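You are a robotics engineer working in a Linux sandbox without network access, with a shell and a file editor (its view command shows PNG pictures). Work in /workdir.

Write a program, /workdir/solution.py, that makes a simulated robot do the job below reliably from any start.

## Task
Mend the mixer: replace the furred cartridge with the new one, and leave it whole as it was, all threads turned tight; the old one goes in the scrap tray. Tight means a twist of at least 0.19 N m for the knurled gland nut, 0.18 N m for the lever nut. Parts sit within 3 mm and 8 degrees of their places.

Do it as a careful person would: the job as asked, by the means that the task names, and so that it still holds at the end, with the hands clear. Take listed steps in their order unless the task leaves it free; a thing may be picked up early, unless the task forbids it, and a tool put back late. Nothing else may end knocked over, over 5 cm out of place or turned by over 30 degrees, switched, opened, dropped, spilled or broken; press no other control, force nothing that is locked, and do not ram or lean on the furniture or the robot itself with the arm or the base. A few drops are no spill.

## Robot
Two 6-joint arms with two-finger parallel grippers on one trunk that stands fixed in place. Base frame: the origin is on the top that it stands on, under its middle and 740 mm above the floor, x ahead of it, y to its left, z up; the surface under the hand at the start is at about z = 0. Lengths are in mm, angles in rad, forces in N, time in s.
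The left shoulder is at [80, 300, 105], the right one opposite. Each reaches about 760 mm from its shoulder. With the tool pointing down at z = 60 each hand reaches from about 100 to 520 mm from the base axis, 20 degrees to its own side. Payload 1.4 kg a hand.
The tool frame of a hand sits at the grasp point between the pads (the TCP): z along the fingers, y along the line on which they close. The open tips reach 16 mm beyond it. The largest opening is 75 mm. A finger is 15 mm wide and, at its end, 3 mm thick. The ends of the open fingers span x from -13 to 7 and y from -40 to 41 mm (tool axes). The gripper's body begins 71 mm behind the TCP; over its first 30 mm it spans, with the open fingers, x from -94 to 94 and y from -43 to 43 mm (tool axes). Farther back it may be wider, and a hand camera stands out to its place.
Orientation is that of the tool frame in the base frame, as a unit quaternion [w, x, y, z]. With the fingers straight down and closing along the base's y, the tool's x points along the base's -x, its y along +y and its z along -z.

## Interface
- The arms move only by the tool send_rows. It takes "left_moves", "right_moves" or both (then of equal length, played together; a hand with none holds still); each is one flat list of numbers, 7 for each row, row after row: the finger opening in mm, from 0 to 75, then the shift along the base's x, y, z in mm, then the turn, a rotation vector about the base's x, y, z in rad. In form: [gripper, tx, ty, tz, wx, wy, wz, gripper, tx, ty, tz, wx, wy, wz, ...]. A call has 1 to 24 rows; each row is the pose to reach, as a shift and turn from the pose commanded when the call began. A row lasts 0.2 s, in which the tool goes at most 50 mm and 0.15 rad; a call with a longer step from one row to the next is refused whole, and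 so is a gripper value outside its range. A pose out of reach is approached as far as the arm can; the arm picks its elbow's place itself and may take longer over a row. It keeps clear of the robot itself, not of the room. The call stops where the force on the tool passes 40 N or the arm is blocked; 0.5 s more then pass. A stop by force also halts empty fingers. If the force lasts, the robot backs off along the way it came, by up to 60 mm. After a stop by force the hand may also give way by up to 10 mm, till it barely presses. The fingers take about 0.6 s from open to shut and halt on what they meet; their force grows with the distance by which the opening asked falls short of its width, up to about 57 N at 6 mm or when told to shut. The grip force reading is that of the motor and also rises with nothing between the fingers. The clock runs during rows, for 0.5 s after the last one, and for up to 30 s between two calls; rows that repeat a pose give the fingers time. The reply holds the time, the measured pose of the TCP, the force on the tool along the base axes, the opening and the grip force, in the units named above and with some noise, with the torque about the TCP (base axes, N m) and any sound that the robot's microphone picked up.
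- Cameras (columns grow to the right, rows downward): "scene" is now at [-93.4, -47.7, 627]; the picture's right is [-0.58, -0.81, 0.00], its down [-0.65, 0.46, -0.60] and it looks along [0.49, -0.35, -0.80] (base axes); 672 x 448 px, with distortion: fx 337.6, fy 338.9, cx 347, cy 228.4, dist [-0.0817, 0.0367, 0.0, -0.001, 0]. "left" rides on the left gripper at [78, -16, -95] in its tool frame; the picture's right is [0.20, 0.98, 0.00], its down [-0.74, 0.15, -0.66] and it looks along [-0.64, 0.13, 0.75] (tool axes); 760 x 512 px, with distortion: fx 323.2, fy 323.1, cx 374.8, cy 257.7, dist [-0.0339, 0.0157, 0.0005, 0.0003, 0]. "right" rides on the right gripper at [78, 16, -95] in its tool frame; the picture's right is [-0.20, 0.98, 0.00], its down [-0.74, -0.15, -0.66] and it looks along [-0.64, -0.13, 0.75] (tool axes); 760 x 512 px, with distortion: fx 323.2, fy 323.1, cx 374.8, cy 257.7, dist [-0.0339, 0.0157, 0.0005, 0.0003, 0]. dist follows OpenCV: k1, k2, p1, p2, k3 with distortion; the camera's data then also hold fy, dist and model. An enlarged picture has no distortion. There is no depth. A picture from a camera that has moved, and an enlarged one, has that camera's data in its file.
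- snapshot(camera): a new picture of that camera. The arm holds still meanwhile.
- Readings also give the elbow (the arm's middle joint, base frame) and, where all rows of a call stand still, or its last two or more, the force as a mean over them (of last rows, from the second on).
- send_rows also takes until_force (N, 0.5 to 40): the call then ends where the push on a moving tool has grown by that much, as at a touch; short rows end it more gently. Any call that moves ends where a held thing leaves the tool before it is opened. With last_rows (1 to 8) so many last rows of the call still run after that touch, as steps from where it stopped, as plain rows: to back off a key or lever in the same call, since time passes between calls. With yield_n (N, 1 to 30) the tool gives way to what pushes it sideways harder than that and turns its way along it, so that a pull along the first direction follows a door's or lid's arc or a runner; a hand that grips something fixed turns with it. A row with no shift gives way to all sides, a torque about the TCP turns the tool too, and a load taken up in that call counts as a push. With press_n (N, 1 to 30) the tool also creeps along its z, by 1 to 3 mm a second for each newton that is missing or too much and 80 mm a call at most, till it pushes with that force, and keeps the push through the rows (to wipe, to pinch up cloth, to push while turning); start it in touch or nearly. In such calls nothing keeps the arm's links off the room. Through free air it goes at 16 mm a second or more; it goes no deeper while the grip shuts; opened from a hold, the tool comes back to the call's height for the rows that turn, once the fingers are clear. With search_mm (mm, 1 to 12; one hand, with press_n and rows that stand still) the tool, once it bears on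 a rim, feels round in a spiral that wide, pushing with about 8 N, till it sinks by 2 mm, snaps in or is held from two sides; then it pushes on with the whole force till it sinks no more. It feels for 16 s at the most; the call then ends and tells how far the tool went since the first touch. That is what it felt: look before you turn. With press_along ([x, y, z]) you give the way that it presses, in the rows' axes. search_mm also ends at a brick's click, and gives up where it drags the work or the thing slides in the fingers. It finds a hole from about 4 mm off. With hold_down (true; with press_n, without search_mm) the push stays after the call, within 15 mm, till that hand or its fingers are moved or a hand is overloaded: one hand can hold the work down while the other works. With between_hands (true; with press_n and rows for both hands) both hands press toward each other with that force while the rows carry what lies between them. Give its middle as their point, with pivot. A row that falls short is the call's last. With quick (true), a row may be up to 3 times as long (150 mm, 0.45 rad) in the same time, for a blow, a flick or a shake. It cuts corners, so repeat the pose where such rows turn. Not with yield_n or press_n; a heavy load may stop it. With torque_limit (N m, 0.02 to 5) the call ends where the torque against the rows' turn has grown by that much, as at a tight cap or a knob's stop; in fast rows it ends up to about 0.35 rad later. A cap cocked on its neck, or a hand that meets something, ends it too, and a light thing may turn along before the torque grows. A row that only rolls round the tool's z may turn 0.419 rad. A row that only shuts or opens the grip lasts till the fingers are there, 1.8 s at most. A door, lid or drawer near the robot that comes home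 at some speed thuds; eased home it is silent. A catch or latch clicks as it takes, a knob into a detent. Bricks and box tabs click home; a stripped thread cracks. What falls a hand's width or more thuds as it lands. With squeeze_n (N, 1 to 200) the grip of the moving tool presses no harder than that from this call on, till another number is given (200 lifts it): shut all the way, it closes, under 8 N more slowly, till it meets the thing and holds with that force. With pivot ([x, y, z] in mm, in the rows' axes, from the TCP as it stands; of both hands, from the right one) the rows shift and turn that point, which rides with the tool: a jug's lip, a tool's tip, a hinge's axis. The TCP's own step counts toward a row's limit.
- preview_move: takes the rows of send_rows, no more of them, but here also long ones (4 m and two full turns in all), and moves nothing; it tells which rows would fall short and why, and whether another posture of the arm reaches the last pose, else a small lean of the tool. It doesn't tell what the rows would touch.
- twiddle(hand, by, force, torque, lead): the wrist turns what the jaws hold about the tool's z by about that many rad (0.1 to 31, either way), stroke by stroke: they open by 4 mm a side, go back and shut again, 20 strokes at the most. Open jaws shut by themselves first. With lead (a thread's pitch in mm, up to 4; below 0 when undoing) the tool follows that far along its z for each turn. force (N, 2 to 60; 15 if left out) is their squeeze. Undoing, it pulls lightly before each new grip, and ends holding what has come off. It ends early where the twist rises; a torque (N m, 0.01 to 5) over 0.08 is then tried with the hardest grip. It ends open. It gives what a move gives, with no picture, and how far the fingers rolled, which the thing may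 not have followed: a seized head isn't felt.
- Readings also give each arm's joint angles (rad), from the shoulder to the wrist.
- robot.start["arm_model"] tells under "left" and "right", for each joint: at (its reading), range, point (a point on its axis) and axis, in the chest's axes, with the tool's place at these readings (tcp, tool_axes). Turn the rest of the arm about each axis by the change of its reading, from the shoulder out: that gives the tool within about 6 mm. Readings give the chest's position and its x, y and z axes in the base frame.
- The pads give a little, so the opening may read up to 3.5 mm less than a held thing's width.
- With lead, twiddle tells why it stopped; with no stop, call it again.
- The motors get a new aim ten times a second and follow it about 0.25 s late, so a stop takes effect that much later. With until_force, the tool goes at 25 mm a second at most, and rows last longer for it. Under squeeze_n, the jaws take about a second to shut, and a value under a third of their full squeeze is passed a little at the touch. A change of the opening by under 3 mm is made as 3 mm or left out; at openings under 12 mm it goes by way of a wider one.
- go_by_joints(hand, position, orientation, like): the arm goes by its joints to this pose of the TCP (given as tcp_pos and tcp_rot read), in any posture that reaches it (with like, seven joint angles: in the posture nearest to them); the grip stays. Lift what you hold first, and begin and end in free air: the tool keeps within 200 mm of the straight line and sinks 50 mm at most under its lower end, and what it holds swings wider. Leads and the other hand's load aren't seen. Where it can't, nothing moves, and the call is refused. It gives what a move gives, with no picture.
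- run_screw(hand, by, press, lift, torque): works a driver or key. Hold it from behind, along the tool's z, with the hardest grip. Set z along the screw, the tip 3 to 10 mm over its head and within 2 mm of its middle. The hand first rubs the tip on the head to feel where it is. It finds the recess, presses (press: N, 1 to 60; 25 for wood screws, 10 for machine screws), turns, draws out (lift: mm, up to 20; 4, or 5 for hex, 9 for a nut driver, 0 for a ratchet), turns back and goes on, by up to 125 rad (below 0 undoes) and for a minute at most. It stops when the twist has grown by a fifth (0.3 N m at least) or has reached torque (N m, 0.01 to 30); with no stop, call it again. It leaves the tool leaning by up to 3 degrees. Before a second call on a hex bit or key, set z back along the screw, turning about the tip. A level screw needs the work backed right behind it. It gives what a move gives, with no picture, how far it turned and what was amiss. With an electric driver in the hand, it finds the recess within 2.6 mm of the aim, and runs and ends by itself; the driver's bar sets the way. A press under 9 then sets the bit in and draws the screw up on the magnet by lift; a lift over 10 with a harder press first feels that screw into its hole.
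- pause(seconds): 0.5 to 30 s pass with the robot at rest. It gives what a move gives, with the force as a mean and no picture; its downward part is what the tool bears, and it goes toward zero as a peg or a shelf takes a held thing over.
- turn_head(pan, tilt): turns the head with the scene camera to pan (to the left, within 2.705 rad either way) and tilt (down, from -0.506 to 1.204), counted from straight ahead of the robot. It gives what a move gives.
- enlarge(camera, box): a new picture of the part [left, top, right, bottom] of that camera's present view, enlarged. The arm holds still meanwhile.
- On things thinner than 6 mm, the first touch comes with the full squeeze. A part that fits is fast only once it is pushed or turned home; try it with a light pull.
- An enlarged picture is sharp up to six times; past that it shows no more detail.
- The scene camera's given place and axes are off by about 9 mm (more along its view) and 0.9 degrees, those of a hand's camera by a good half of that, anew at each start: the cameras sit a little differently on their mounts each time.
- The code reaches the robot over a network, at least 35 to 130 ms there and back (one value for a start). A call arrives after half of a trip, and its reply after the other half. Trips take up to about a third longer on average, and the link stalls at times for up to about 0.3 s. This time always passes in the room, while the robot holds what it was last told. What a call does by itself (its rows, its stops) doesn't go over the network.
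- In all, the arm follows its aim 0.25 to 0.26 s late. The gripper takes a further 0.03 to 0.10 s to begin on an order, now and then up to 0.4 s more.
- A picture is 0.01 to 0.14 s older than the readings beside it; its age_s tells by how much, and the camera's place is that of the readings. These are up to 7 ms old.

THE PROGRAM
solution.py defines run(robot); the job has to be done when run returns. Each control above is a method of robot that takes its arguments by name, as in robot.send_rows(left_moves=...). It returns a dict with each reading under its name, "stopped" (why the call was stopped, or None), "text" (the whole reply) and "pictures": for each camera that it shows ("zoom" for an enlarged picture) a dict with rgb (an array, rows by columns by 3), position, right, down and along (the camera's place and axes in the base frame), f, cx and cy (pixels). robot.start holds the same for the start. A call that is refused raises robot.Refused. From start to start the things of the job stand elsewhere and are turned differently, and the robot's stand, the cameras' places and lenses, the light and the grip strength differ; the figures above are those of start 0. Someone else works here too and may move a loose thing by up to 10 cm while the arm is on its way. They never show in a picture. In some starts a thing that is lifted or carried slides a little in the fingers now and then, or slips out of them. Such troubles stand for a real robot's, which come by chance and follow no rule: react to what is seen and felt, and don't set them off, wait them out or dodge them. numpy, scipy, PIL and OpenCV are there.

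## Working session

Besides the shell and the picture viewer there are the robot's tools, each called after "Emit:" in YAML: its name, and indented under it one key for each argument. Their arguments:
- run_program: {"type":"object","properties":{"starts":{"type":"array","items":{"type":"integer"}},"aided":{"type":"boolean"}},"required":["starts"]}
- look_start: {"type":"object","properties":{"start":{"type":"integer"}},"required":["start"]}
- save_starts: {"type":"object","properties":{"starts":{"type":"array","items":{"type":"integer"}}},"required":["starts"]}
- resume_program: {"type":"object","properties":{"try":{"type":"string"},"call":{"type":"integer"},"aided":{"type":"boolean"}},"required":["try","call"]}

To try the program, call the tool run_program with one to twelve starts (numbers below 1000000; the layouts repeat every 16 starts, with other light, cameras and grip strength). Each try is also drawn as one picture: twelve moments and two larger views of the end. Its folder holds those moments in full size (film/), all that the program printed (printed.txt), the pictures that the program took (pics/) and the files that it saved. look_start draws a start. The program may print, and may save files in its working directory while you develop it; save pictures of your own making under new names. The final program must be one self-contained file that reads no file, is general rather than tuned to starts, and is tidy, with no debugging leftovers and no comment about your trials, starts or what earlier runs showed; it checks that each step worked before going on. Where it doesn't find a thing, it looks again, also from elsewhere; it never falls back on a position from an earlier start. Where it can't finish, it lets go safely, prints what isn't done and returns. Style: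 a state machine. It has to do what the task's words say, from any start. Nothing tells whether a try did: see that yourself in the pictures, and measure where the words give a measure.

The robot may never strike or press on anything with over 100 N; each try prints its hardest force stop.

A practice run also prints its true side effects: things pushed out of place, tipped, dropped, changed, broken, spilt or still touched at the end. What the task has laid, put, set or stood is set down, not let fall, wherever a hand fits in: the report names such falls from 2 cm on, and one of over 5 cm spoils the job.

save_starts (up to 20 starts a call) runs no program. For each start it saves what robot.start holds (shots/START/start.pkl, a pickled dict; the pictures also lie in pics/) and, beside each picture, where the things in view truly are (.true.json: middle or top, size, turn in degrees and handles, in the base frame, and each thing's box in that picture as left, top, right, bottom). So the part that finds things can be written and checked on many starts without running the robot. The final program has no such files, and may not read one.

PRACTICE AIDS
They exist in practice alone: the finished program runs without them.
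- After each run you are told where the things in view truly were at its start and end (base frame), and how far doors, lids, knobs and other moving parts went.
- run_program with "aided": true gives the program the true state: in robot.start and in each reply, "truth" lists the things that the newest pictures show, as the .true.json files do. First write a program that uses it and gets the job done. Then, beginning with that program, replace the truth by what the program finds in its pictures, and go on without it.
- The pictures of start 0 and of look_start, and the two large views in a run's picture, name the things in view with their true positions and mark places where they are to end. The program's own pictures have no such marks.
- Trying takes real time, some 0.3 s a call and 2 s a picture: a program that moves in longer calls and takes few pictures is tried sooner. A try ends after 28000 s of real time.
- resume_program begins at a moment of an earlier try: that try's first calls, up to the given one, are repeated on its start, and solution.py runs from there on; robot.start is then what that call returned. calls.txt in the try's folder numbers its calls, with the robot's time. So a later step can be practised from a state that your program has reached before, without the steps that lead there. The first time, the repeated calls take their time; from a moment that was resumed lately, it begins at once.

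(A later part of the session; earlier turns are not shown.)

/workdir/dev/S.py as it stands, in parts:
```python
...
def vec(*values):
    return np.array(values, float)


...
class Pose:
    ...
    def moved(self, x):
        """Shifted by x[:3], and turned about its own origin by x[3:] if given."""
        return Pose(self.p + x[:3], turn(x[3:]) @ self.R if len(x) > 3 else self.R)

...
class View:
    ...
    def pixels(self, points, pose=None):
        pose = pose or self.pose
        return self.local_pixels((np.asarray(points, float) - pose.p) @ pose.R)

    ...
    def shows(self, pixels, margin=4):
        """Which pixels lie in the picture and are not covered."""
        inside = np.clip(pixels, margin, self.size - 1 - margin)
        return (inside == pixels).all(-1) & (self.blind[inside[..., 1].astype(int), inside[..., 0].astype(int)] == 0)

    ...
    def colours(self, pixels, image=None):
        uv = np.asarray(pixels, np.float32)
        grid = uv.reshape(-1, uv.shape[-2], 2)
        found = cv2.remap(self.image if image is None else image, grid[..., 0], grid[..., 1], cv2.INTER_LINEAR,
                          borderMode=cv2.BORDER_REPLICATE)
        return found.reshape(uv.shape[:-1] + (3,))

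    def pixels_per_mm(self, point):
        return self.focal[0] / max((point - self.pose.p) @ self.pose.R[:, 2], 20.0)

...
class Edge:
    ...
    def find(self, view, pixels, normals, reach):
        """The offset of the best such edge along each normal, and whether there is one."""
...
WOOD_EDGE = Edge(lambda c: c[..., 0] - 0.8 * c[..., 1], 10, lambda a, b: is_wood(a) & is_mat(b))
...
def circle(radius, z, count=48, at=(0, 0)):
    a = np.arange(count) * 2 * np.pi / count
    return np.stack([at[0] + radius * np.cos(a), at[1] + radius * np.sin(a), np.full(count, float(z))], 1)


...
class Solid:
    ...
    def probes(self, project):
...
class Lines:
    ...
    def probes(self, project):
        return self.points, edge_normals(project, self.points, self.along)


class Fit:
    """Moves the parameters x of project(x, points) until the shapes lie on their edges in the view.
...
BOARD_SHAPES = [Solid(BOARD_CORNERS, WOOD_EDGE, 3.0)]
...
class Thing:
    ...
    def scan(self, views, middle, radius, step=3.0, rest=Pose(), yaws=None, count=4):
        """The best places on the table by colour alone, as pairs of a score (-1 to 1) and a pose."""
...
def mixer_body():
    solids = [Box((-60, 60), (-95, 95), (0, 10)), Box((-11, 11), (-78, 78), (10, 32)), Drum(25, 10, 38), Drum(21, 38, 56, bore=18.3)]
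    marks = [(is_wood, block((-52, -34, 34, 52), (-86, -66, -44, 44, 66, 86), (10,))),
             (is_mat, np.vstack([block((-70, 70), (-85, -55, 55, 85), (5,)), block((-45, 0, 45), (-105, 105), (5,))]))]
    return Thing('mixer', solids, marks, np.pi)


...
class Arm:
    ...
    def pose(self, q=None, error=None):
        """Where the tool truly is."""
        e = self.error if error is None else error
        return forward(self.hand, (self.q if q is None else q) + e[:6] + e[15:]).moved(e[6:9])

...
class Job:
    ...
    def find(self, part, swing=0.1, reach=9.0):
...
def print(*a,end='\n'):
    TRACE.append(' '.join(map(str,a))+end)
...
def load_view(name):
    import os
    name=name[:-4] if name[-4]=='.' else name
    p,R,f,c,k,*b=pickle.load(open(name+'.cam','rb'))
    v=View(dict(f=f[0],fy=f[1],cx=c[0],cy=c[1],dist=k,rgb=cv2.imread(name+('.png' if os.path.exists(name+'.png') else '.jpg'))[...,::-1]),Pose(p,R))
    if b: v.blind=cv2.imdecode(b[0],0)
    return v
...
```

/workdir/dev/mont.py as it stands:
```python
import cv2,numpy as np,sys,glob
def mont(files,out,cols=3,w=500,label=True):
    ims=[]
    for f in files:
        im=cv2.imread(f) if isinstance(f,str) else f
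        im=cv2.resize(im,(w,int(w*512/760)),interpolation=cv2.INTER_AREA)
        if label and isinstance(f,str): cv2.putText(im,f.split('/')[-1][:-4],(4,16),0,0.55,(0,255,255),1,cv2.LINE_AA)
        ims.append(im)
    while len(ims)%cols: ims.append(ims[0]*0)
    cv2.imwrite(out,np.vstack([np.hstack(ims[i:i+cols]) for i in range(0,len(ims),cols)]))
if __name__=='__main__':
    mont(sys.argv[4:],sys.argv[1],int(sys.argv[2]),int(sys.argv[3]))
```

```bash
cd /workdir && paste -d'#' /tmp/d0.txt /tmp/d3.txt /tmp/d13.txt | sed 's/#/   ##   /g'
```

```text
start 18.85 -0.03 | -90.0 -90.0 | 124.0 108.0 24.5   ##   start 18.85 0.00 | -90.0 -90.0 | 124.0 108.0 24.4   ##   start 18.85 -0.05 | -90.0 -90.0 | 124.0 108.0 24.6
undo 18.84 -0.11 | -89.0 -90.0 | 124.0 108.0 24.5   ##   undo 18.85 -0.17 | -90.0 -90.0 | 124.0 108.0 24.4   ##   undo 18.84 -0.12 | -90.0 -90.0 | 124.0 108.0 24.6
undo 18.81 -0.18 | -88.0 -89.0 | 124.0 108.0 24.5   ##   undo 18.82 -0.14 | -89.0 -89.0 | 124.0 108.0 24.4   ##   undo 18.82 -0.18 | -88.0 -89.0 | 124.0 108.0 24.6
undo 18.76 -0.18 | -85.0 -89.0 | 125.0 108.0 24.5   ##   undo 18.78 -0.16 | -86.0 -89.0 | 124.0 108.0 24.4   ##   undo 18.77 -0.11 | -86.0 -89.0 | 125.0 108.0 24.6
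undo 18.69 -0.17 | -81.0 -89.0 | 125.0 108.0 24.5   ##   undo 18.70 -0.10 | -82.0 -89.0 | 125.0 108.0 24.4   ##   undo 18.69 -0.13 | -82.0 -89.0 | 125.0 108.0 24.6
undo 18.60 -0.11 | -76.0 -89.0 | 125.0 108.0 24.5   ##   undo 18.62 -0.16 | -77.0 -89.0 | 125.0 108.0 24.4   ##   undo 18.60 -0.04 | -76.0 -89.0 | 125.0 108.0 24.6
undo 18.50 -0.10 | -70.0 -89.0 | 125.0 108.0 24.5   ##   undo 18.53 -0.14 | -72.0 -89.0 | 125.0 108.0 24.4   ##   undo 18.51 -0.09 | -71.0 -89.0 | 125.0 108.0 24.6
undo 18.41 -0.15 | -65.0 -89.0 | 125.0 108.0 24.5   ##   undo 18.44 -0.14 | -67.0 -89.0 | 125.0 108.0 24.4   ##   undo 18.42 -0.14 | -66.0 -89.0 | 125.0 108.0 24.6
undo 18.32 -0.15 | -60.0 -89.0 | 125.0 108.0 24.5   ##   undo 18.35 -0.15 | -62.0 -89.0 | 125.0 108.0 24.4   ##   undo 18.32 -0.09 | -61.0 -89.0 | 125.0 108.0 24.6
undo 18.23 -0.13 | -55.0 -89.0 | 125.0 108.0 24.5   ##   undo 18.26 -0.17 | -56.0 -89.0 | 125.0 108.0 24.4   ##   undo 18.23 -0.13 | -55.0 -89.0 | 125.0 108.0 24.6
undo 18.14 -0.10 | -50.0 -89.0 | 125.0 108.0 24.5   ##   undo 18.17 -0.13 | -51.0 -89.0 | 125.0 108.0 24.4   ##   undo 18.14 -0.07 | -50.0 -89.0 | 125.0 108.0 24.6
undo 18.04 -0.08 | -44.0 -89.0 | 125.0 108.0 24.5   ##   undo 18.07 -0.07 | -46.0 -89.0 | 125.0 108.0 24.4   ##   undo 18.04 -0.11 | -45.0 -89.0 | 125.0 108.0 24.6
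undo 17.95 -0.15 | -39.0 -89.0 | 125.0 108.0 24.5   ##   undo 17.98 -0.14 | -41.0 -89.0 | 125.0 108.0 24.4   ##   undo 17.95 -0.09 | -39.0 -89.0 | 125.0 108.0 24.6
undo 17.85 -0.13 | -33.0 -89.0 | 125.0 108.0 24.5   ##   undo 17.89 -0.08 | -36.0 -89.0 | 125.0 108.0 24.4   ##   undo 17.85 -0.08 | -34.0 -89.0 | 125.0 108.0 24.6
undo 17.76 -0.15 | -28.0 -89.0 | 125.0 108.0 24.5   ##   undo 17.80 -0.10 | -30.0 -88.0 | 125.0 108.0 24.4   ##   undo 17.75 -0.11 | -28.0 -89.0 | 125.0 108.0 24.6
undo 17.56 -0.06 | -17.0 -88.0 | 125.0 108.0 24.5   ##   undo 17.60 -0.10 | -19.0 -88.0 | 125.0 108.0 24.4   ##   undo 17.56 -0.06 | -17.0 -89.0 | 125.0 108.0 24.6
undo 17.36 -0.11 | -5.0 -88.0 | 125.0 108.0 24.5   ##   undo 17.41 -0.10 | -8.0 -88.0 | 125.0 108.0 24.4   ##   undo 17.36 -0.10 | -6.0 -88.0 | 125.0 108.0 24.6
undo 17.16 -0.07 | 6.0 -88.0 | 125.0 108.0 24.5   ##   undo 17.21 -0.09 | 4.0 -87.0 | 125.0 108.0 24.4   ##   undo 17.16 -0.09 | 6.0 -88.0 | 125.0 108.0 24.6
undo 16.96 -0.08 | 17.0 -87.0 | 125.0 108.0 24.5   ##   undo 17.01 -0.09 | 15.0 -87.0 | 125.0 108.0 24.4   ##   undo 16.95 -0.07 | 17.0 -88.0 | 125.0 108.0 24.6
undo 16.76 -0.08 | 29.0 -87.0 | 125.0 108.0 24.5   ##   undo 16.81 -0.04 | 26.0 -87.0 | 125.0 108.0 24.4   ##   undo 16.75 -0.09 | 29.0 -88.0 | 125.0 108.0 24.6
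undo 16.56 -0.10 | 40.0 -87.0 | 125.0 108.0 24.5   ##   undo 16.61 -0.06 | 38.0 -87.0 | 125.0 108.0 24.4   ##   undo 16.55 -0.05 | 40.0 -87.0 | 125.0 108.0 24.6
undo 16.36 -0.07 | 52.0 -87.0 | 125.0 108.0 24.5   ##   undo 16.41 -0.05 | 49.0 -87.0 | 125.0 108.0 24.4   ##   undo 16.35 -0.05 | 52.0 -87.0 | 125.0 108.0 24.6
undo 16.16 -0.04 | 63.0 -87.0 | 125.0 108.0 24.5   ##   undo 16.21 -0.11 | 60.0 -87.0 | 125.0 108.0 24.4   ##   undo 16.15 -0.08 | 63.0 -88.0 | 125.0 108.0 24.6
undo 15.95 -0.09 | 75.0 -87.0 | 125.0 108.0 24.5   ##   undo 16.01 -0.03 | 72.0 -87.0 | 125.0 108.0 24.4   ##   undo 15.94 -0.02 | 75.0 -88.0 | 125.0 108.0 24.6
undo 15.75 -0.04 | 87.0 -88.0 | 125.0 108.0 24.5   ##   undo 15.81 -0.03 | 83.0 -87.0 | 125.0 108.0 24.4   ##   undo 15.74 -0.04 | 87.0 -88.0 | 125.0 108.0 24.6
undo 15.55 -0.03 | 98.0 -88.0 | 125.0 108.0 24.5   ##   undo 15.61 -0.08 | 95.0 -87.0 | 125.0 108.0 24.4   ##   undo 15.54 -0.04 | 99.0 -88.0 | 125.0 108.0 24.6
undo 15.36 -0.05 | 109.0 -88.0 | 125.0 108.0 24.5   ##   undo 15.42 -0.03 | 106.0 -87.0 | 125.0 108.0 24.4   ##   do 15.74 0.04 | 87.0 -88.0 | 125.0 108.0 24.6
undo 15.15 -0.03 | 121.0 -88.0 | 125.0 108.0 24.5   ##   undo 15.22 -0.04 | 118.0 -87.0 | 125.0 108.0 24.4   ##   do 15.94 0.01 | 75.0 -88.0 | 125.0 108.0 24.6
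undo 14.95 -0.03 | 132.0 -88.0 | 125.0 108.0 24.5   ##   do 15.42 0.02 | 106.0 -87.0 | 125.0 108.0 24.4   ##   do 16.15 0.07 | 64.0 -88.0 | 125.0 108.0 24.6
do 15.15 -0.01 | 121.0 -88.0 | 125.0 108.0 24.5   ##   do 15.62 0.06 | 95.0 -87.0 | 125.0 108.0 24.4   ##   do 16.35 0.07 | 52.0 -88.0 | 125.0 108.0 24.6
do 15.35 0.04 | 109.0 -88.0 | 125.0 108.0 24.5   ##   do 15.82 0.05 | 83.0 -87.0 | 125.0 108.0 24.4   ##   do 16.55 0.05 | 41.0 -88.0 | 125.0 108.0 24.6
do 15.55 0.06 | 98.0 -88.0 | 125.0 108.0 24.5   ##   do 16.02 0.02 | 72.0 -87.0 | 125.0 108.0 24.4   ##   do 16.75 0.09 | 30.0 -89.0 | 125.0 108.0 24.6
do 15.75 0.04 | 86.0 -88.0 | 125.0 108.0 24.5   ##   do 16.22 0.07 | 60.0 -88.0 | 125.0 108.0 24.4   ##   do 16.94 0.09 | 18.0 -89.0 | 125.0 108.0 24.6
do 15.96 0.07 | 75.0 -88.0 | 125.0 108.0 24.5   ##   do 16.42 0.08 | 49.0 -88.0 | 125.0 108.0 24.4   ##   do 17.14 0.11 | 7.0 -90.0 | 125.0 108.0 24.6
do 16.16 0.08 | 63.0 -88.0 | 125.0 108.0 24.5   ##   do 16.62 0.09 | 40.0 -89.0 | 125.0 108.0 24.4   ##   do 17.34 0.14 | -4.0 -90.0 | 125.0 108.0 24.6
do 16.36 0.05 | 52.0 -88.0 | 125.0 108.0 24.5   ##   do 16.81 0.08 | 29.0 -89.0 | 125.0 108.0 24.4   ##   do 17.53 0.12 | -16.0 -91.0 | 125.0 108.0 24.6
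do 16.56 0.06 | 41.0 -89.0 | 125.0 108.0 24.5   ##   do 17.00 0.06 | 18.0 -90.0 | 125.0 108.0 24.4   ##   do 17.73 0.12 | -27.0 -91.0 | 125.0 108.0 24.6
do 16.76 0.08 | 29.0 -89.0 | 125.0 108.0 24.5   ##   do 17.20 0.12 | 7.0 -90.0 | 125.0 108.0 24.4   ##   do 17.92 0.10 | -38.0 -91.0 | 125.0 108.0 24.6
do 16.96 0.09 | 18.0 -90.0 | 125.0 108.0 24.5   ##   do 17.39 0.15 | -4.0 -90.0 | 125.0 108.0 24.4   ##   do 18.12 0.11 | -49.0 -91.0 | 125.0 108.0 24.6
do 17.16 0.13 | 7.0 -90.0 | 125.0 108.0 24.5   ##   do 17.58 0.15 | -15.0 -91.0 | 125.0 108.0 24.4   ##   do 18.31 0.12 | -60.0 -91.0 | 125.0 108.0 24.6
do 17.35 0.11 | -5.0 -91.0 | 125.0 108.0 24.5   ##   do 17.77 0.19 | -26.0 -91.0 | 125.0 108.0 24.4   ##   do 18.50 0.14 | -71.0 -91.0 | 125.0 108.0 24.6
do 17.54 0.14 | -16.0 -91.0 | 125.0 108.0 24.5   ##   do 17.86 0.17 | -30.0 -91.0 | 125.0 108.0 24.4   ##   do 18.69 0.14 | -82.0 -91.0 | 125.0 108.0 24.6
do 17.74 0.15 | -27.0 -91.0 | 125.0 108.0 24.5   ##   do 17.95 0.20 | -35.0 -91.0 | 125.0 108.0 24.4   ##   do 18.89 0.15 | -92.0 -91.0 | 124.0 108.0 24.6
do 17.93 0.09 | -38.0 -91.0 | 125.0 108.0 24.5   ##   do 18.03 0.22 | -40.0 -91.0 | 125.0 108.0 24.4   ##   do 19.08 0.15 | -103.0 -91.0 | 124.0 108.0 24.6
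do 18.13 0.16 | -49.0 -91.0 | 125.0 108.0 24.5   ##   do 18.12 0.16 | -45.0 -91.0 | 125.0 108.0 24.4   ##   do 19.27 0.15 | -114.0 -91.0 | 124.0 108.0 24.6
do 18.21 0.14 | -54.0 -91.0 | 125.0 108.0 24.5   ##   do 18.20 0.15 | -50.0 -91.0 | 125.0 108.0 24.4   ##   do 19.45 0.21 | -124.0 -92.0 | 124.0 108.0 24.6
do 18.40 0.12 | -65.0 -92.0 | 125.0 108.0 24.5   ##   do 18.39 0.14 | -61.0 -91.0 | 125.0 108.0 24.4   ##   do 19.54 0.24 | -129.0 -92.0 | 124.0 108.0 24.6
do 18.59 0.15 | -76.0 -92.0 | 125.0 108.0 24.5   ##   do 18.58 0.16 | -72.0 -91.0 | 125.0 108.0 24.4   ##   do 19.62 0.21 | -134.0 -92.0 | 124.0 108.0 24.6
do 18.78 0.18 | -87.0 -92.0 | 124.0 108.0 24.5   ##   do 18.67 0.14 | -77.0 -91.0 | 125.0 108.0 24.4   ##   do 19.71 0.20 | -138.0 -92.0 | 124.0 108.0 24.6
do 18.86 0.10 | -91.0 -92.0 | 124.0 108.0 24.5   ##   do 18.85 0.19 | -87.0 -91.0 | 124.0 108.0 24.5   ##   do 19.79 0.21 | -143.0 -92.0 | 124.0 108.0 24.6
do 19.05 0.16 | -102.0 -92.0 | 124.0 108.0 24.5   ##   do 18.94 0.18 | -91.0 -91.0 | 124.0 108.0 24.5   ##   do 19.87 0.17 | -148.0 -92.0 | 124.0 108.0 24.6
do 19.13 0.19 | -106.0 -92.0 | 124.0 108.0 24.5   ##   do 19.03 0.17 | -97.0 -92.0 | 124.0 108.0 24.5   ##   do 19.95 0.23 | -152.0 -92.0 | 124.0 108.0 24.6
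do 19.21 0.19 | -111.0 -92.0 | 124.0 108.0 24.5   ##   do 19.12 0.13 | -101.0 -92.0 | 124.0 108.0 24.5   ##   do 20.03 0.22 | -157.0 -92.0 | 124.0 108.0 24.6
do 19.30 0.21 | -116.0 -92.0 | 124.0 108.0 24.5   ##   do 19.31 0.20 | -112.0 -92.0 | 124.0 108.0 24.5   ##   do 20.11 0.28 | -161.0 -92.0 | 124.0 108.0 24.6
do 19.38 0.21 | -120.0 -93.0 | 124.0 108.0 24.5   ##   do 19.38 0.21 | -116.0 -92.0 | 124.0 108.0 24.4   ##   do 20.19 0.22 | -166.0 -93.0 | 124.0 108.0 24.6
do 19.46 0.20 | -125.0 -93.0 | 124.0 108.0 24.5   ##   do 19.47 0.17 | -121.0 -92.0 | 124.0 108.0 24.4   ##   do 20.27 0.27 | -170.0 -93.0 | 124.0 108.0 24.6
do 19.54 0.21 | -129.0 -93.0 | 124.0 108.0 24.5   ##   do 19.55 0.20 | -125.0 -92.0 | 124.0 108.0 24.4   ##   do 20.35 0.24 | -175.0 -93.0 | 124.0 108.0 24.6
do 19.62 0.25 | -134.0 -93.0 | 124.0 108.0 24.5   ##   do 19.63 0.22 | -130.0 -92.0 | 124.0 108.0 24.4   ##   do 20.43 0.29 | -179.0 -93.0 | 124.0 108.0 24.6
do 19.70 0.20 | -138.0 -93.0 | 124.0 108.0 24.5   ##   do 19.71 0.27 | -134.0 -92.0 | 124.0 108.0 24.4   ##   do 20.51 0.26 | 176.0 -93.0 | 124.0 108.0 24.6
do 19.79 0.14 | -143.0 -93.0 | 124.0 108.0 24.5   ##   do 19.79 0.21 | -139.0 -92.0 | 124.0 108.0 24.4   ##   do 20.59 0.24 | 172.0 -93.0 | 124.0 108.0 24.6
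do 19.97 0.21 | -153.0 -93.0 | 124.0 108.0 24.5   ##   do 19.87 0.24 | -143.0 -92.0 | 124.0 108.0 24.4   ##   do 20.66 0.28 | 168.0 -93.0 | 124.0 108.0 24.6
do 20.05 0.24 | -158.0 -93.0 | 124.0 108.0 24.5   ##   do 19.94 0.21 | -147.0 -92.0 | 124.0 108.0 24.4   ##   do 20.74 0.27 | 164.0 -93.0 | 124.0 108.0 24.6
do 20.13 0.26 | -162.0 -93.0 | 124.0 108.0 24.5   ##   do 20.02 0.22 | -152.0 -93.0 | 124.0 108.0 24.4   ##   do 20.82 0.31 | 159.0 -93.0 | 124.0 108.0 24.6
do 20.20 0.22 | -166.0 -93.0 | 124.0 108.0 24.5   ##   do 20.10 0.22 | -156.0 -93.0 | 124.0 108.0 24.4   ##   do 20.89 0.29 | 155.0 -93.0 | 124.0 108.0 24.6
do 20.28 0.27 | -171.0 -94.0 | 124.0 108.0 24.5   ##   do 20.17 0.26 | -160.0 -93.0 | 124.0 108.0 24.4   ##   do 20.97 0.24 | 151.0 -93.0 | 124.0 108.0 24.6
do 20.36 0.19 | -175.0 -94.0 | 124.0 108.0 24.5   ##   do 20.25 0.25 | -164.0 -93.0 | 124.0 108.0 24.4   ##   do 21.04 0.30 | 147.0 -93.0 | 124.0 108.0 24.6
do 20.44 0.23 | -179.0 -94.0 | 124.0 108.0 24.5   ##   do 20.33 0.24 | -169.0 -93.0 | 124.0 108.0 24.4   ##   do 21.10 0.42 | 145.0 -93.0 | 124.0 108.0 24.6
do 20.52 0.31 | 176.0 -94.0 | 124.0 108.0 24.5   ##   do 20.40 0.26 | -173.0 -93.0 | 124.0 108.0 24.4   ##   do 21.16 0.59 | 145.0 -93.0 | 124.0 108.0 24.6
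do 20.59 0.28 | 172.0 -94.0 | 124.0 108.0 24.5   ##   do 20.48 0.31 | -177.0 -93.0 | 124.0 108.0 24.4   ##   do 21.22 0.70 | 145.0 -93.0 | 124.0 108.0 24.6
do 20.67 0.24 | 168.0 -94.0 | 124.0 108.0 24.5   ##   do 20.55 0.30 | 179.0 -93.0 | 124.0 108.0 24.4   ##   do 21.32 0.54 | 145.0 -93.0 | 124.0 108.0 24.8
do 20.75 0.31 | 163.0 -94.0 | 124.0 108.0 24.5   ##   do 20.63 0.24 | 174.0 -93.0 | 124.0 108.0 24.4   ##   do 21.40 0.44 | 145.0 -93.0 | 124.0 108.0 24.8
do 20.83 0.25 | 159.0 -94.0 | 124.0 108.0 24.5   ##   do 20.70 0.30 | 170.0 -93.0 | 124.0 108.0 24.4   ##   do 21.48 0.35 | 145.0 -93.0 | 124.0 108.0 24.6
do 20.90 0.29 | 155.0 -94.0 | 124.0 108.0 24.5   ##   do 20.77 0.29 | 166.0 -93.0 | 124.0 108.0 24.4   ##   do 21.54 0.41 | 145.0 -93.0 | 124.0 108.0 24.6
do 20.98 0.31 | 151.0 -94.0 | 124.0 108.0 24.5   ##   do 20.84 0.28 | 162.0 -94.0 | 124.0 108.0 24.4   ##   do 21.61 0.52 | 145.0 -93.0 | 124.0 108.0 24.3
do 21.05 0.31 | 147.0 -94.0 | 124.0 108.0 24.5   ##   do 20.91 0.31 | 158.0 -94.0 | 124.0 108.0 24.4   ##   do 21.67 0.54 | 145.0 -93.0 | 124.0 108.0 24.3
do 21.12 0.30 | 143.0 -94.0 | 124.0 108.0 24.5   ##   do 20.99 0.25 | 154.0 -94.0 | 124.0 108.0 24.4   ##   do 21.75 0.56 | 145.0 -93.0 | 124.0 108.0 24.3
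do 21.19 0.26 | 139.0 -94.0 | 124.0 108.0 24.5   ##   do 21.05 0.39 | 151.0 -94.0 | 124.0 108.0 24.4   ##   do 21.83 0.46 | 145.0 -93.0 | 124.0 108.0 24.3
do 21.25 0.48 | 136.0 -94.0 | 124.0 108.0 24.5   ##   do 21.10 0.56 | 151.0 -94.0 | 124.0 108.0 24.4   ##   do 21.90 0.50 | 145.0 -93.0 | 124.0 108.0 24.6
do 21.31 0.57 | 136.0 -94.0 | 124.0 108.0 24.5   ##   do 21.17 0.60 | 151.0 -94.0 | 124.0 108.0 24.4   ##   do 21.96 0.66 | 145.0 -93.0 | 124.0 108.0 24.6
do 21.37 0.75 | 136.0 -94.0 | 124.0 108.0 24.5   ##   do 21.26 0.44 | 151.0 -94.0 | 124.0 108.0 24.7   ##   do 22.03 0.69 | 145.0 -93.0 | 124.0 108.0 24.6
do 21.46 0.73 | 136.0 -94.0 | 124.0 108.0 24.8   ##   do 21.32 0.39 | 151.0 -94.0 | 124.0 108.0 24.4   ##   do 22.12 0.59 | 145.0 -93.0 | 124.0 108.0 24.8
do 21.54 0.61 | 136.0 -94.0 | 124.0 108.0 25.0   ##   do 21.38 0.53 | 151.0 -94.0 | 124.0 108.0 24.4   ##   do 22.21 0.37 | 145.0 -93.0 | 124.0 108.0 24.8
do 21.63 0.50 | 136.0 -94.0 | 124.0 108.0 24.8   ##   do 21.44 0.61 | 151.0 -93.0 | 124.0 108.0 24.5   ##   do 22.28 0.35 | 145.0 -93.0 | 124.0 108.0 24.6
do 21.71 0.48 | 136.0 -94.0 | 124.0 108.0 24.5   ##   do 21.50 0.69 | 151.0 -93.0 | 124.0 108.0 24.6   ##   do 22.34 0.34 | 145.0 -93.0 | 124.0 108.0 24.3
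do 21.79 0.59 | 136.0 -94.0 | 124.0 108.0 24.5   ##   do 21.58 0.54 | 151.0 -93.0 | 124.0 108.0 24.8   ##   do 22.40 0.56 | 145.0 -93.0 | 124.0 108.0 24.3
do 21.86 0.65 | 136.0 -94.0 | 124.0 108.0 24.5   ##   do 21.66 0.40 | 151.0 -93.0 | 124.0 108.0 24.8   ##   do 22.47 0.56 | 145.0 -93.0 | 124.0 108.0 24.3
do 21.95 0.60 | 136.0 -94.0 | 124.0 108.0 24.8   ##   do 21.73 0.37 | 151.0 -93.0 | 124.0 108.0 24.7   ##   do 22.53 0.58 | 145.0 -93.0 | 124.0 108.0 24.3
do 22.03 0.49 | 136.0 -94.0 | 124.0 108.0 24.5   ##   do 21.80 0.34 | 151.0 -93.0 | 124.0 108.0 24.5   ##   do 22.62 0.46 | 145.0 -93.0 | 124.0 108.0 24.3
do 22.10 0.61 | 136.0 -94.0 | 124.0 108.0 24.5   ##   do 21.86 0.51 | 151.0 -93.0 | 124.0 108.0 24.4   ##   do 22.68 0.45 | 145.0 -93.0 | 124.0 108.0 24.3
do 22.17 0.68 | 136.0 -93.0 | 124.0 108.0 24.5   ##   do 21.92 0.53 | 151.0 -93.0 | 124.0 108.0 24.4   ##   do 22.73 0.62 | 145.0 -93.0 | 124.0 108.0 24.3
do 22.24 0.70 | 136.0 -93.0 | 124.0 108.0 24.8   ##   do 22.00 0.50 | 151.0 -93.0 | 124.0 108.0 24.6   ##   do 22.79 0.74 | 145.0 -93.0 | 124.0 108.0 24.6
do 22.33 0.58 | 136.0 -93.0 | 124.0 108.0 25.0   ##   do 22.08 0.38 | 151.0 -93.0 | 124.0 108.0 24.4   ##   do 22.87 0.64 | 145.0 -93.0 | 124.0 108.0 24.6
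do 22.42 0.45 | 136.0 -93.0 | 124.0 108.0 24.8   ##   do 22.14 0.38 | 151.0 -93.0 | 124.0 108.0 24.4   ##   do 22.96 0.44 | 145.0 -93.0 | 124.0 108.0 24.6
do 22.50 0.37 | 136.0 -93.0 | 124.0 108.0 24.5   ##   do 22.19 0.49 | 151.0 -93.0 | 124.0 108.0 24.4   ##   do 23.04 0.26 | 145.0 -93.0 | 124.0 108.0 24.3
do 22.56 0.45 | 136.0 -93.0 | 124.0 108.0 24.5   ##   do 22.26 0.56 | 151.0 -93.0 | 124.0 108.0 24.6   ##   do 23.08 0.61 | 145.0 -93.0 | 124.0 108.0 24.6
do 22.62 0.51 | 136.0 -93.0 | 124.0 108.0 24.5   ##   do 22.33 0.51 | 151.0 -93.0 | 124.0 108.0 24.5   ##   do 23.15 0.54 | 145.0 -93.0 | 124.0 108.0 24.6
do 22.68 0.59 | 136.0 -93.0 | 124.0 108.0 24.5   ##   do 22.41 0.44 | 151.0 -93.0 | 124.0 108.0 24.5   ##   do 23.21 0.65 | 145.0 -93.0 | 124.0 108.0 24.6
do 22.75 0.76 | 136.0 -93.0 | 124.0 108.0 24.5   ##   do 22.48 0.38 | 151.0 -93.0 | 124.0 108.0 24.4   ##   do 23.28 0.53 | 145.0 -93.0 | 124.0 108.0 24.3
do 22.83 0.72 | 136.0 -93.0 | 124.0 108.0 24.8   ##   do 22.53 0.49 | 151.0 -93.0 | 124.0 108.0 24.4   ##   do 23.35 0.58 | 145.0 -93.0 | 124.0 108.0 24.3
do 22.91 0.59 | 136.0 -93.0 | 124.0 108.0 24.8   ##   do 22.59 0.56 | 151.0 -93.0 | 124.0 108.0 24.4   ##   do 23.43 0.40 | 145.0 -93.0 | 124.0 108.0 24.3
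do 23.00 0.45 | 136.0 -93.0 | 124.0 108.0 24.8   ##   do 22.64 0.72 | 151.0 -93.0 | 124.0 108.0 24.6   ##   do 23.49 0.45 | 145.0 -93.0 | 124.0 108.0 24.3
do 23.07 0.44 | 136.0 -93.0 | 124.0 108.0 24.5   ##   do 22.74 0.55 | 151.0 -93.0 | 124.0 108.0 24.8   ##   do 23.55 0.66 | 145.0 -93.0 | 124.0 108.0 24.3
do 23.13 0.51 | 136.0 -93.0 | 124.0 108.0 24.5   ##   do 22.81 0.50 | 151.0 -93.0 | 124.0 108.0 24.8   ##   do 23.61 0.67 | 145.0 -93.0 | 124.0 108.0 24.6
do 23.18 0.70 | 136.0 -93.0 | 124.0 108.0 24.5   ##   do 22.90 0.37 | 151.0 -93.0 | 124.0 108.0 24.7   ##   do 23.70 0.60 | 145.0 -93.0 | 124.0 108.0 24.6
do 23.26 0.63 | 136.0 -93.0 | 124.0 108.0 24.5   ##   do 22.97 0.32 | 151.0 -93.0 | 124.0 108.0 24.5   ##   do 23.81 0.30 | 145.0 -93.0 | 124.0 108.0 24.0
do 23.34 0.53 | 136.0 -93.0 | 124.0 108.0 24.5   ##   do 23.01 0.52 | 151.0 -93.0 | 124.0 108.0 24.4   ##   do 23.86 0.59 | 145.0 -93.0 | 124.0 108.0 24.6
do 23.41 0.44 | 136.0 -93.0 | 124.0 108.0 24.2   ##   do 23.07 0.59 | 151.0 -93.0 | 124.0 108.0 24.4   ##   do 23.94 0.54 | 145.0 -93.0 | 124.0 108.0 24.6
do 23.47 0.57 | 136.0 -93.0 | 124.0 108.0 24.2   ##   do 23.14 0.60 | 151.0 -93.0 | 124.0 108.0 24.4   ##   do 24.00 0.61 | 145.0 -93.0 | 124.0 108.0 24.6
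do 23.52 0.70 | 136.0 -93.0 | 124.0 108.0 24.5   ##   do 23.21 0.54 | 151.0 -93.0 | 124.0 108.0 24.4   ##   do 24.08 0.58 | 145.0 -93.0 | 124.0 108.0 24.3
do 23.59 0.73 | 136.0 -93.0 | 124.0 108.0 24.5   ##   do 23.29 0.44 | 151.0 -93.0 | 124.0 108.0 24.4   ##   do 24.17 0.46 | 145.0 -93.0 | 124.0 108.0 24.3
do 23.66 0.68 | 136.0 -93.0 | 124.0 108.0 24.8   ##   do 23.34 0.52 | 151.0 -93.0 | 124.0 108.0 24.2   ##   do 24.25 0.37 | 145.0 -93.0 | 124.0 108.0 24.6
do 23.75 0.50 | 136.0 -93.0 | 124.0 108.0 24.5   ##   do 23.39 0.68 | 151.0 -93.0 | 124.0 108.0 24.4   ##   do 24.30 0.51 | 145.0 -93.0 | 124.0 108.0 24.6
do 23.82 0.49 | 136.0 -93.0 | 124.0 108.0 24.2   ##   do 23.46 0.71 | 151.0 -93.0 | 124.0 108.0 24.6   ##   do 24.36 0.74 | 145.0 -93.0 | 124.0 108.0 24.6
do 23.85 0.85 | 136.0 -93.0 | 124.0 108.0 24.5   ##   do 23.53 0.62 | 151.0 -93.0 | 124.0 108.0 24.7   ##   do 24.50 0.20 | 145.0 -93.0 | 124.0 108.0 24.0
do 23.94 0.64 | 136.0 -93.0 | 124.0 108.0 24.5   ##   do 23.63 0.28 | 151.0 -93.0 | 124.0 108.0 24.4   ##   do 24.53 0.78 | 145.0 -93.0 | 124.0 108.0 24.0
do 24.03 0.51 | 136.0 -93.0 | 124.0 108.0 24.5   ##   do 23.69 0.45 | 151.0 -93.0 | 124.0 108.0 24.2   ##   do 24.60 1.06 | 145.0 -93.0 | 124.0 108.0 23.8
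do 24.08 0.64 | 136.0 -93.0 | 124.0 108.0 24.5   ##   do 23.72 0.74 | 151.0 -93.0 | 124.0 108.0 24.5   ##   
do 24.16 0.54 | 136.0 -93.0 | 124.0 108.0 24.5   ##   do 23.80 0.57 | 151.0 -93.0 | 124.0 108.0 24.5   ##   
do 24.24 0.46 | 136.0 -93.0 | 124.0 108.0 24.2   ##   do 23.86 0.67 | 151.0 -93.0 | 124.0 108.0 24.2   ##   
do 24.29 0.66 | 136.0 -93.0 | 124.0 108.0 24.5   ##   do 23.93 0.64 | 151.0 -93.0 | 124.0 108.0 24.4   ##   
do 24.35 0.81 | 136.0 -93.0 | 124.0 108.0 24.5   ##   do 24.02 0.51 | 151.0 -93.0 | 124.0 108.0 24.4   ##   
do 24.43 0.70 | 136.0 -93.0 | 124.0 108.0 24.8   ##   do 24.09 0.45 | 151.0 -93.0 | 124.0 108.0 24.5   ##   
do 24.54 0.35 | 136.0 -93.0 | 124.0 108.0 24.5   ##   do 24.15 0.53 | 151.0 -93.0 | 124.0 108.0 24.5   ##   
do 24.60 0.47 | 136.0 -93.0 | 124.0 108.0 24.2   ##   do 24.21 0.64 | 151.0 -93.0 | 124.0 108.0 24.5   ##   
do 24.64 0.79 | 136.0 -93.0 | 124.0 108.0 24.5   ##   do 24.33 0.24 | 151.0 -93.0 | 124.0 108.0 23.8   ##   
do 24.74 0.65 | 136.0 -93.0 | 124.0 108.0 24.5   ##   do 24.36 0.75 | 151.0 -93.0 | 124.0 108.0 24.0   ##   
do 24.81 0.69 | 136.0 -93.0 | 124.0 108.0 24.2   ##   do 24.42 0.86 | 151.0 -93.0 | 124.0 108.0 23.8   ##   
do 24.90 0.59 | 136.0 -93.0 | 124.0 108.0 24.5   ##   do 24.55 0.45 | 151.0 -93.0 | 124.0 108.0 22.2   ##   
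do 24.98 0.48 | 136.0 -93.0 | 124.0 108.0 24.2   ##      ##   
do 25.04 0.63 | 136.0 -93.0 | 124.0 108.0 24.5   ##      ##   
do 25.13 0.55 | 136.0 -93.0 | 124.0 108.0 24.2   ##      ##   
do 25.22 0.55 | 136.0 -93.0 | 124.0 108.0 24.0   ##      ##   
do 25.27 0.83 | 136.0 -93.0 | 124.0 108.0 23.5   ##      ##   
do 25.45 0.05 | 136.0 -92.0 | 124.0 108.0 21.2   ##      ##   
```

```bash
cd /workdir && ls runs/026_start0 | head -20; python3 dev/mont.py /tmp/m.png 2 760 runs/026_start0/v0006.jpg runs/026_start13/v0111.jpg runs/026_start0/v0124.jpg runs/026_start3/v0224.jpg
```

```text
calls.txt
film
film.png
log.pkl
pics
printed.txt
s0001.cam
s0001.jpg
s0002.cam
s0002.jpg
solution.py
trace.txt
v0006.cam
v0006.jpg
v0008.cam
v0008.jpg
v0010.cam
v0010.jpg
v0012.cam
v0012.jpg
```

View /tmp/m.png

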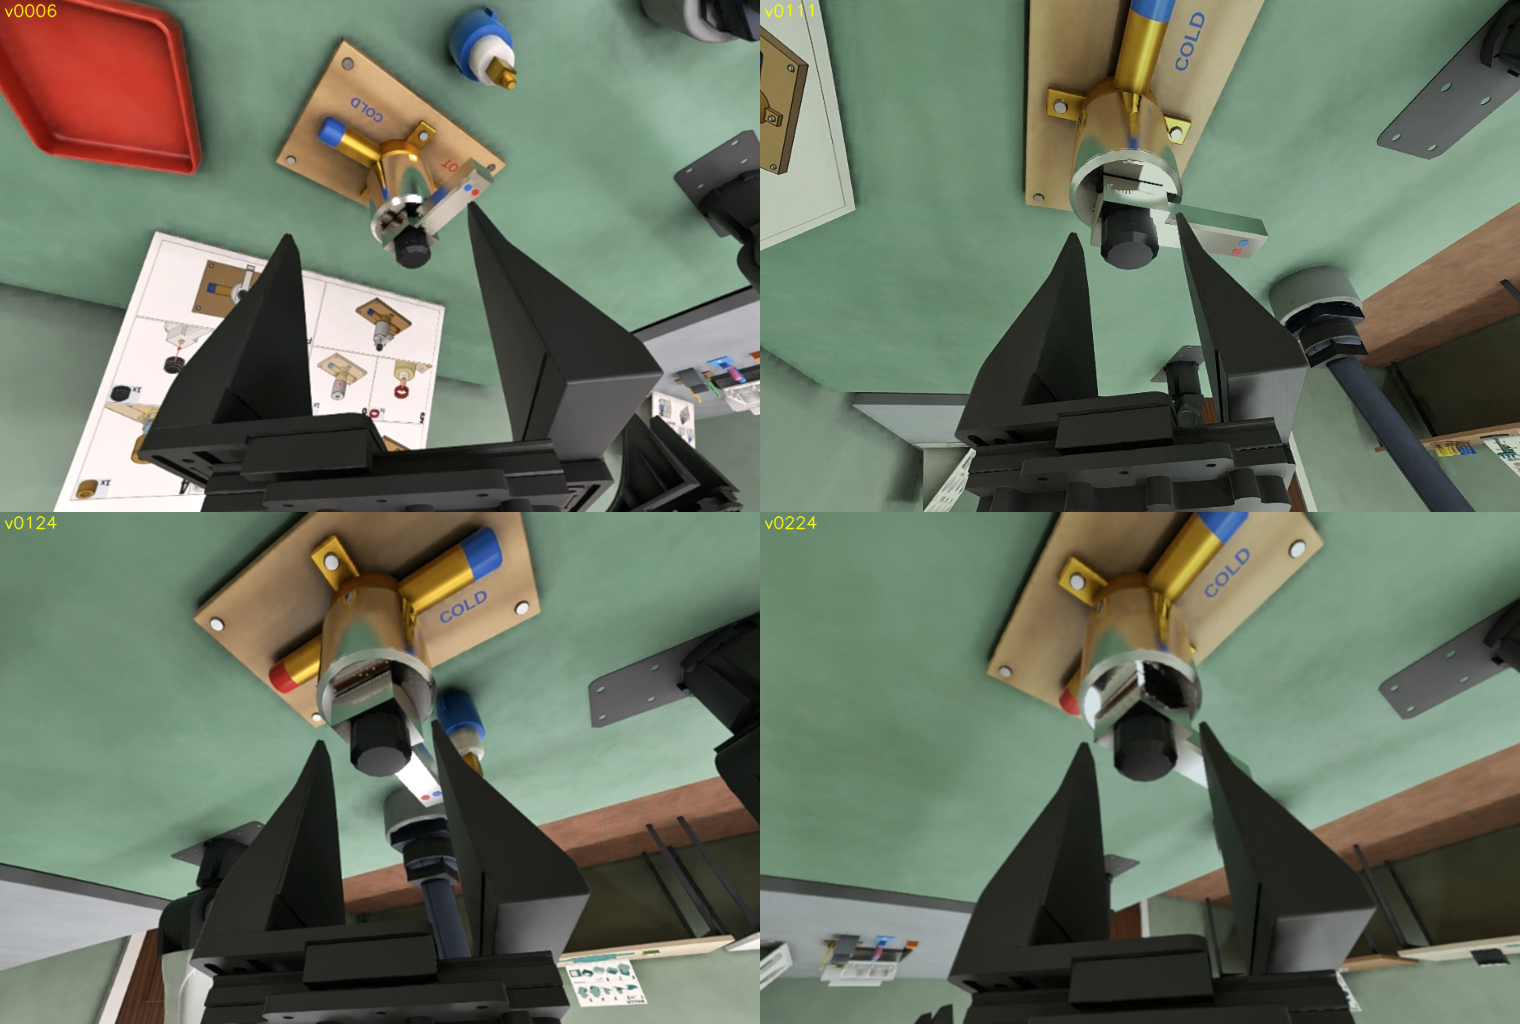

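```bash
cd /workdir && cat > dev/t10.py <<'EOF'
import sys; sys.path.insert(0,'dev')
from S import *
import builtins; print=builtins.print
ims=[]
for f,c in (('runs/026_start0/v0006',(250,-80)),('runs/026_start13/v0111',(300,-180)),('runs/026_start0/v0124',(250,-80)),('runs/026_start3/v0224',(300,-130))):
    v=load_view(f); m=mixer_body()
    best=m.scan([v],vec(*c,0),60,yaws=np.arange(-.2,.2,.03),count=1)[0]; pose=best[1]; print(best[0],pose.p,pose.yaw)
    proj=lambda x,p: v.pixels(pose.moved(x)(p))
    fit=Fit(v,proj,BOARD_SHAPES[:1]+BOARD_SHAPES[5:],np.diag([20,20,10,.05,.05,.1])**2,(20,14,10,7,5,4),v.pixels_per_mm(pose.p))
    fit=Fit(v,proj,BOARD_SHAPES,np.diag([20,20,10,.05,.05,.1])**2,(4,2.5,1.5,1),v.pixels_per_mm(pose.p),fit.x)
    print(fit.share,fit.x)
    pts,n=BOARD_SHAPES[0].probes(lambda p:proj(fit.x,p)); px=proj(fit.x,pts); off,ok=WOOD_EDGE.find(v,px,n,3)
    im=np.clip(v.image,0,255).astype(np.uint8).copy()
    for p,o,nn in zip(px,ok,n):
        if v.shows(p): cv2.circle(im,tuple(np.int32(p)),2,(0,255,0) if o else (255,0,0),-1)
    bad=np.flatnonzero(~ok&v.shows(px))
    for k in bad[::max(len(bad)//3,1)]: print(px[k],v.colours((px[k]+n[k]*np.arange(-4,5,1.)[:,None])[None])[0].astype(int).tolist())
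    ims.append(im)
cv2.imwrite('/tmp/m.png',np.vstack([np.hstack(ims[:2]),np.hstack(ims[2:])])[...,::-1])
EOF
python3 dev/t10.py
```

```text
0.44898188 [265. -98.   0.] -0.020000000000000018
[0.26 0.   0.   0.   0.3  0.   0.  ] [-2.02 -4.2   5.96 -0.02 -0.02 -0.01]
[486.49 154.24] [[214, 176, 126], [216, 176, 125], [217, 177, 126], [218, 178, 127], [219, 179, 128], [219, 179, 128], [219, 179, 128], [218, 178, 127], [217, 177, 126]]
[376.94 211.78] [[149, 137, 116], [159, 152, 133], [157, 157, 138], [147, 152, 135], [142, 149, 131], [136, 144, 126], [130, 140, 123], [126, 137, 122], [126, 138, 124]]
[299.27  33.45] [[125, 156, 133], [123, 155, 132], [122, 154, 131], [123, 155, 132], [123, 155, 132], [125, 155, 133], [125, 154, 132], [125, 154, 132], [124, 155, 132]]
[486.51 150.66] [[219, 179, 128], [217, 177, 126], [214, 175, 125], [216, 177, 129], [210, 174, 128], [178, 148, 105], [136, 114, 77], [117, 103, 72], [107, 105, 81]]
0.25370649 [ 312. -240.    0.] -0.11000000000000001
[0.24 0.   0.09 0.   0.   0.   0.  ] [ 1.88  2.58  0.18 -0.    0.    0.1 ]
[502.92   4.11] [[180, 174, 140], [181, 175, 140], [179, 177, 142], [163, 170, 137], [108, 124, 95], [97, 123, 101], [97, 126, 105], [100, 129, 107], [103, 132, 110]]
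[435.05 145.87] [[180, 171, 138], [178, 170, 135], [178, 171, 135], [171, 170, 136], [152, 159, 131], [126, 142, 119], [120, 144, 122], [120, 146, 127], [122, 150, 131]]
[351.31 163.84] [[159, 166, 146], [140, 147, 129], [87, 89, 73], [84, 84, 68], [82, 83, 67], [82, 83, 67], [82, 83, 67], [81, 82, 66], [78, 79, 63]]
[269.61   6.37] [[165, 151, 104], [166, 152, 105], [159, 145, 99], [142, 130, 89], [95, 87, 58], [30, 27, 11], [16, 18, 10], [19, 25, 18], [23, 32, 22]]
0.55977106 [250. -77.   0.] -0.11000000000000001
[0.58 1.   0.74 0.   1.   0.26 0.45] [ 1.39 -3.02 -0.38 -0.   -0.01  0.09]
[427.24 158.17] [[194, 181, 160], [196, 182, 162], [192, 180, 159], [188, 178, 159], [182, 175, 158], [174, 167, 151], [164, 159, 144], [157, 153, 138], [144, 142, 127]]
[355.15 195.73] [[109, 117, 100], [105, 114, 97], [99, 114, 95], [97, 115, 95], [95, 116, 95], [92, 115, 95], [91, 115, 95], [91, 117, 96], [92, 119, 97]]
[223.02  76.45] [[167, 136, 96], [145, 118, 82], [113, 92, 59], [88, 72, 44], [79, 69, 45], [65, 61, 41], [38, 38, 22], [16, 19, 7], [13, 19, 10]]
[304.2    5.93] [[140, 112, 78], [120, 96, 64], [98, 80, 50], [84, 71, 44], [78, 70, 46], [66, 61, 42], [40, 39, 25], [16, 18, 8], [8, 12, 6]]
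0.37512237 [ 297. -124.    0.] -0.05000000000000002
[0.37 1.   0.   0.   1.   0.34 0.94] [ 0.41 -4.1  -1.07  0.01 -0.01  0.05]
[436.28 154.29] [[115, 132, 103], [122, 139, 108], [136, 149, 118], [138, 152, 124], [133, 152, 126], [127, 151, 129], [125, 152, 131], [126, 153, 134], [127, 155, 133]]
[371.63 216.77] [[20, 25, 21], [19, 24, 20], [18, 23, 19], [19, 24, 20], [20, 23, 20], [21, 23, 20], [22, 24, 21], [22, 24, 21], [22, 24, 21]]
[245.05 120.22] [[155, 136, 94], [154, 135, 93], [150, 130, 89], [138, 119, 80], [117, 101, 67], [92, 82, 54], [56, 53, 32], [28, 30, 15], [21, 27, 16]]
```

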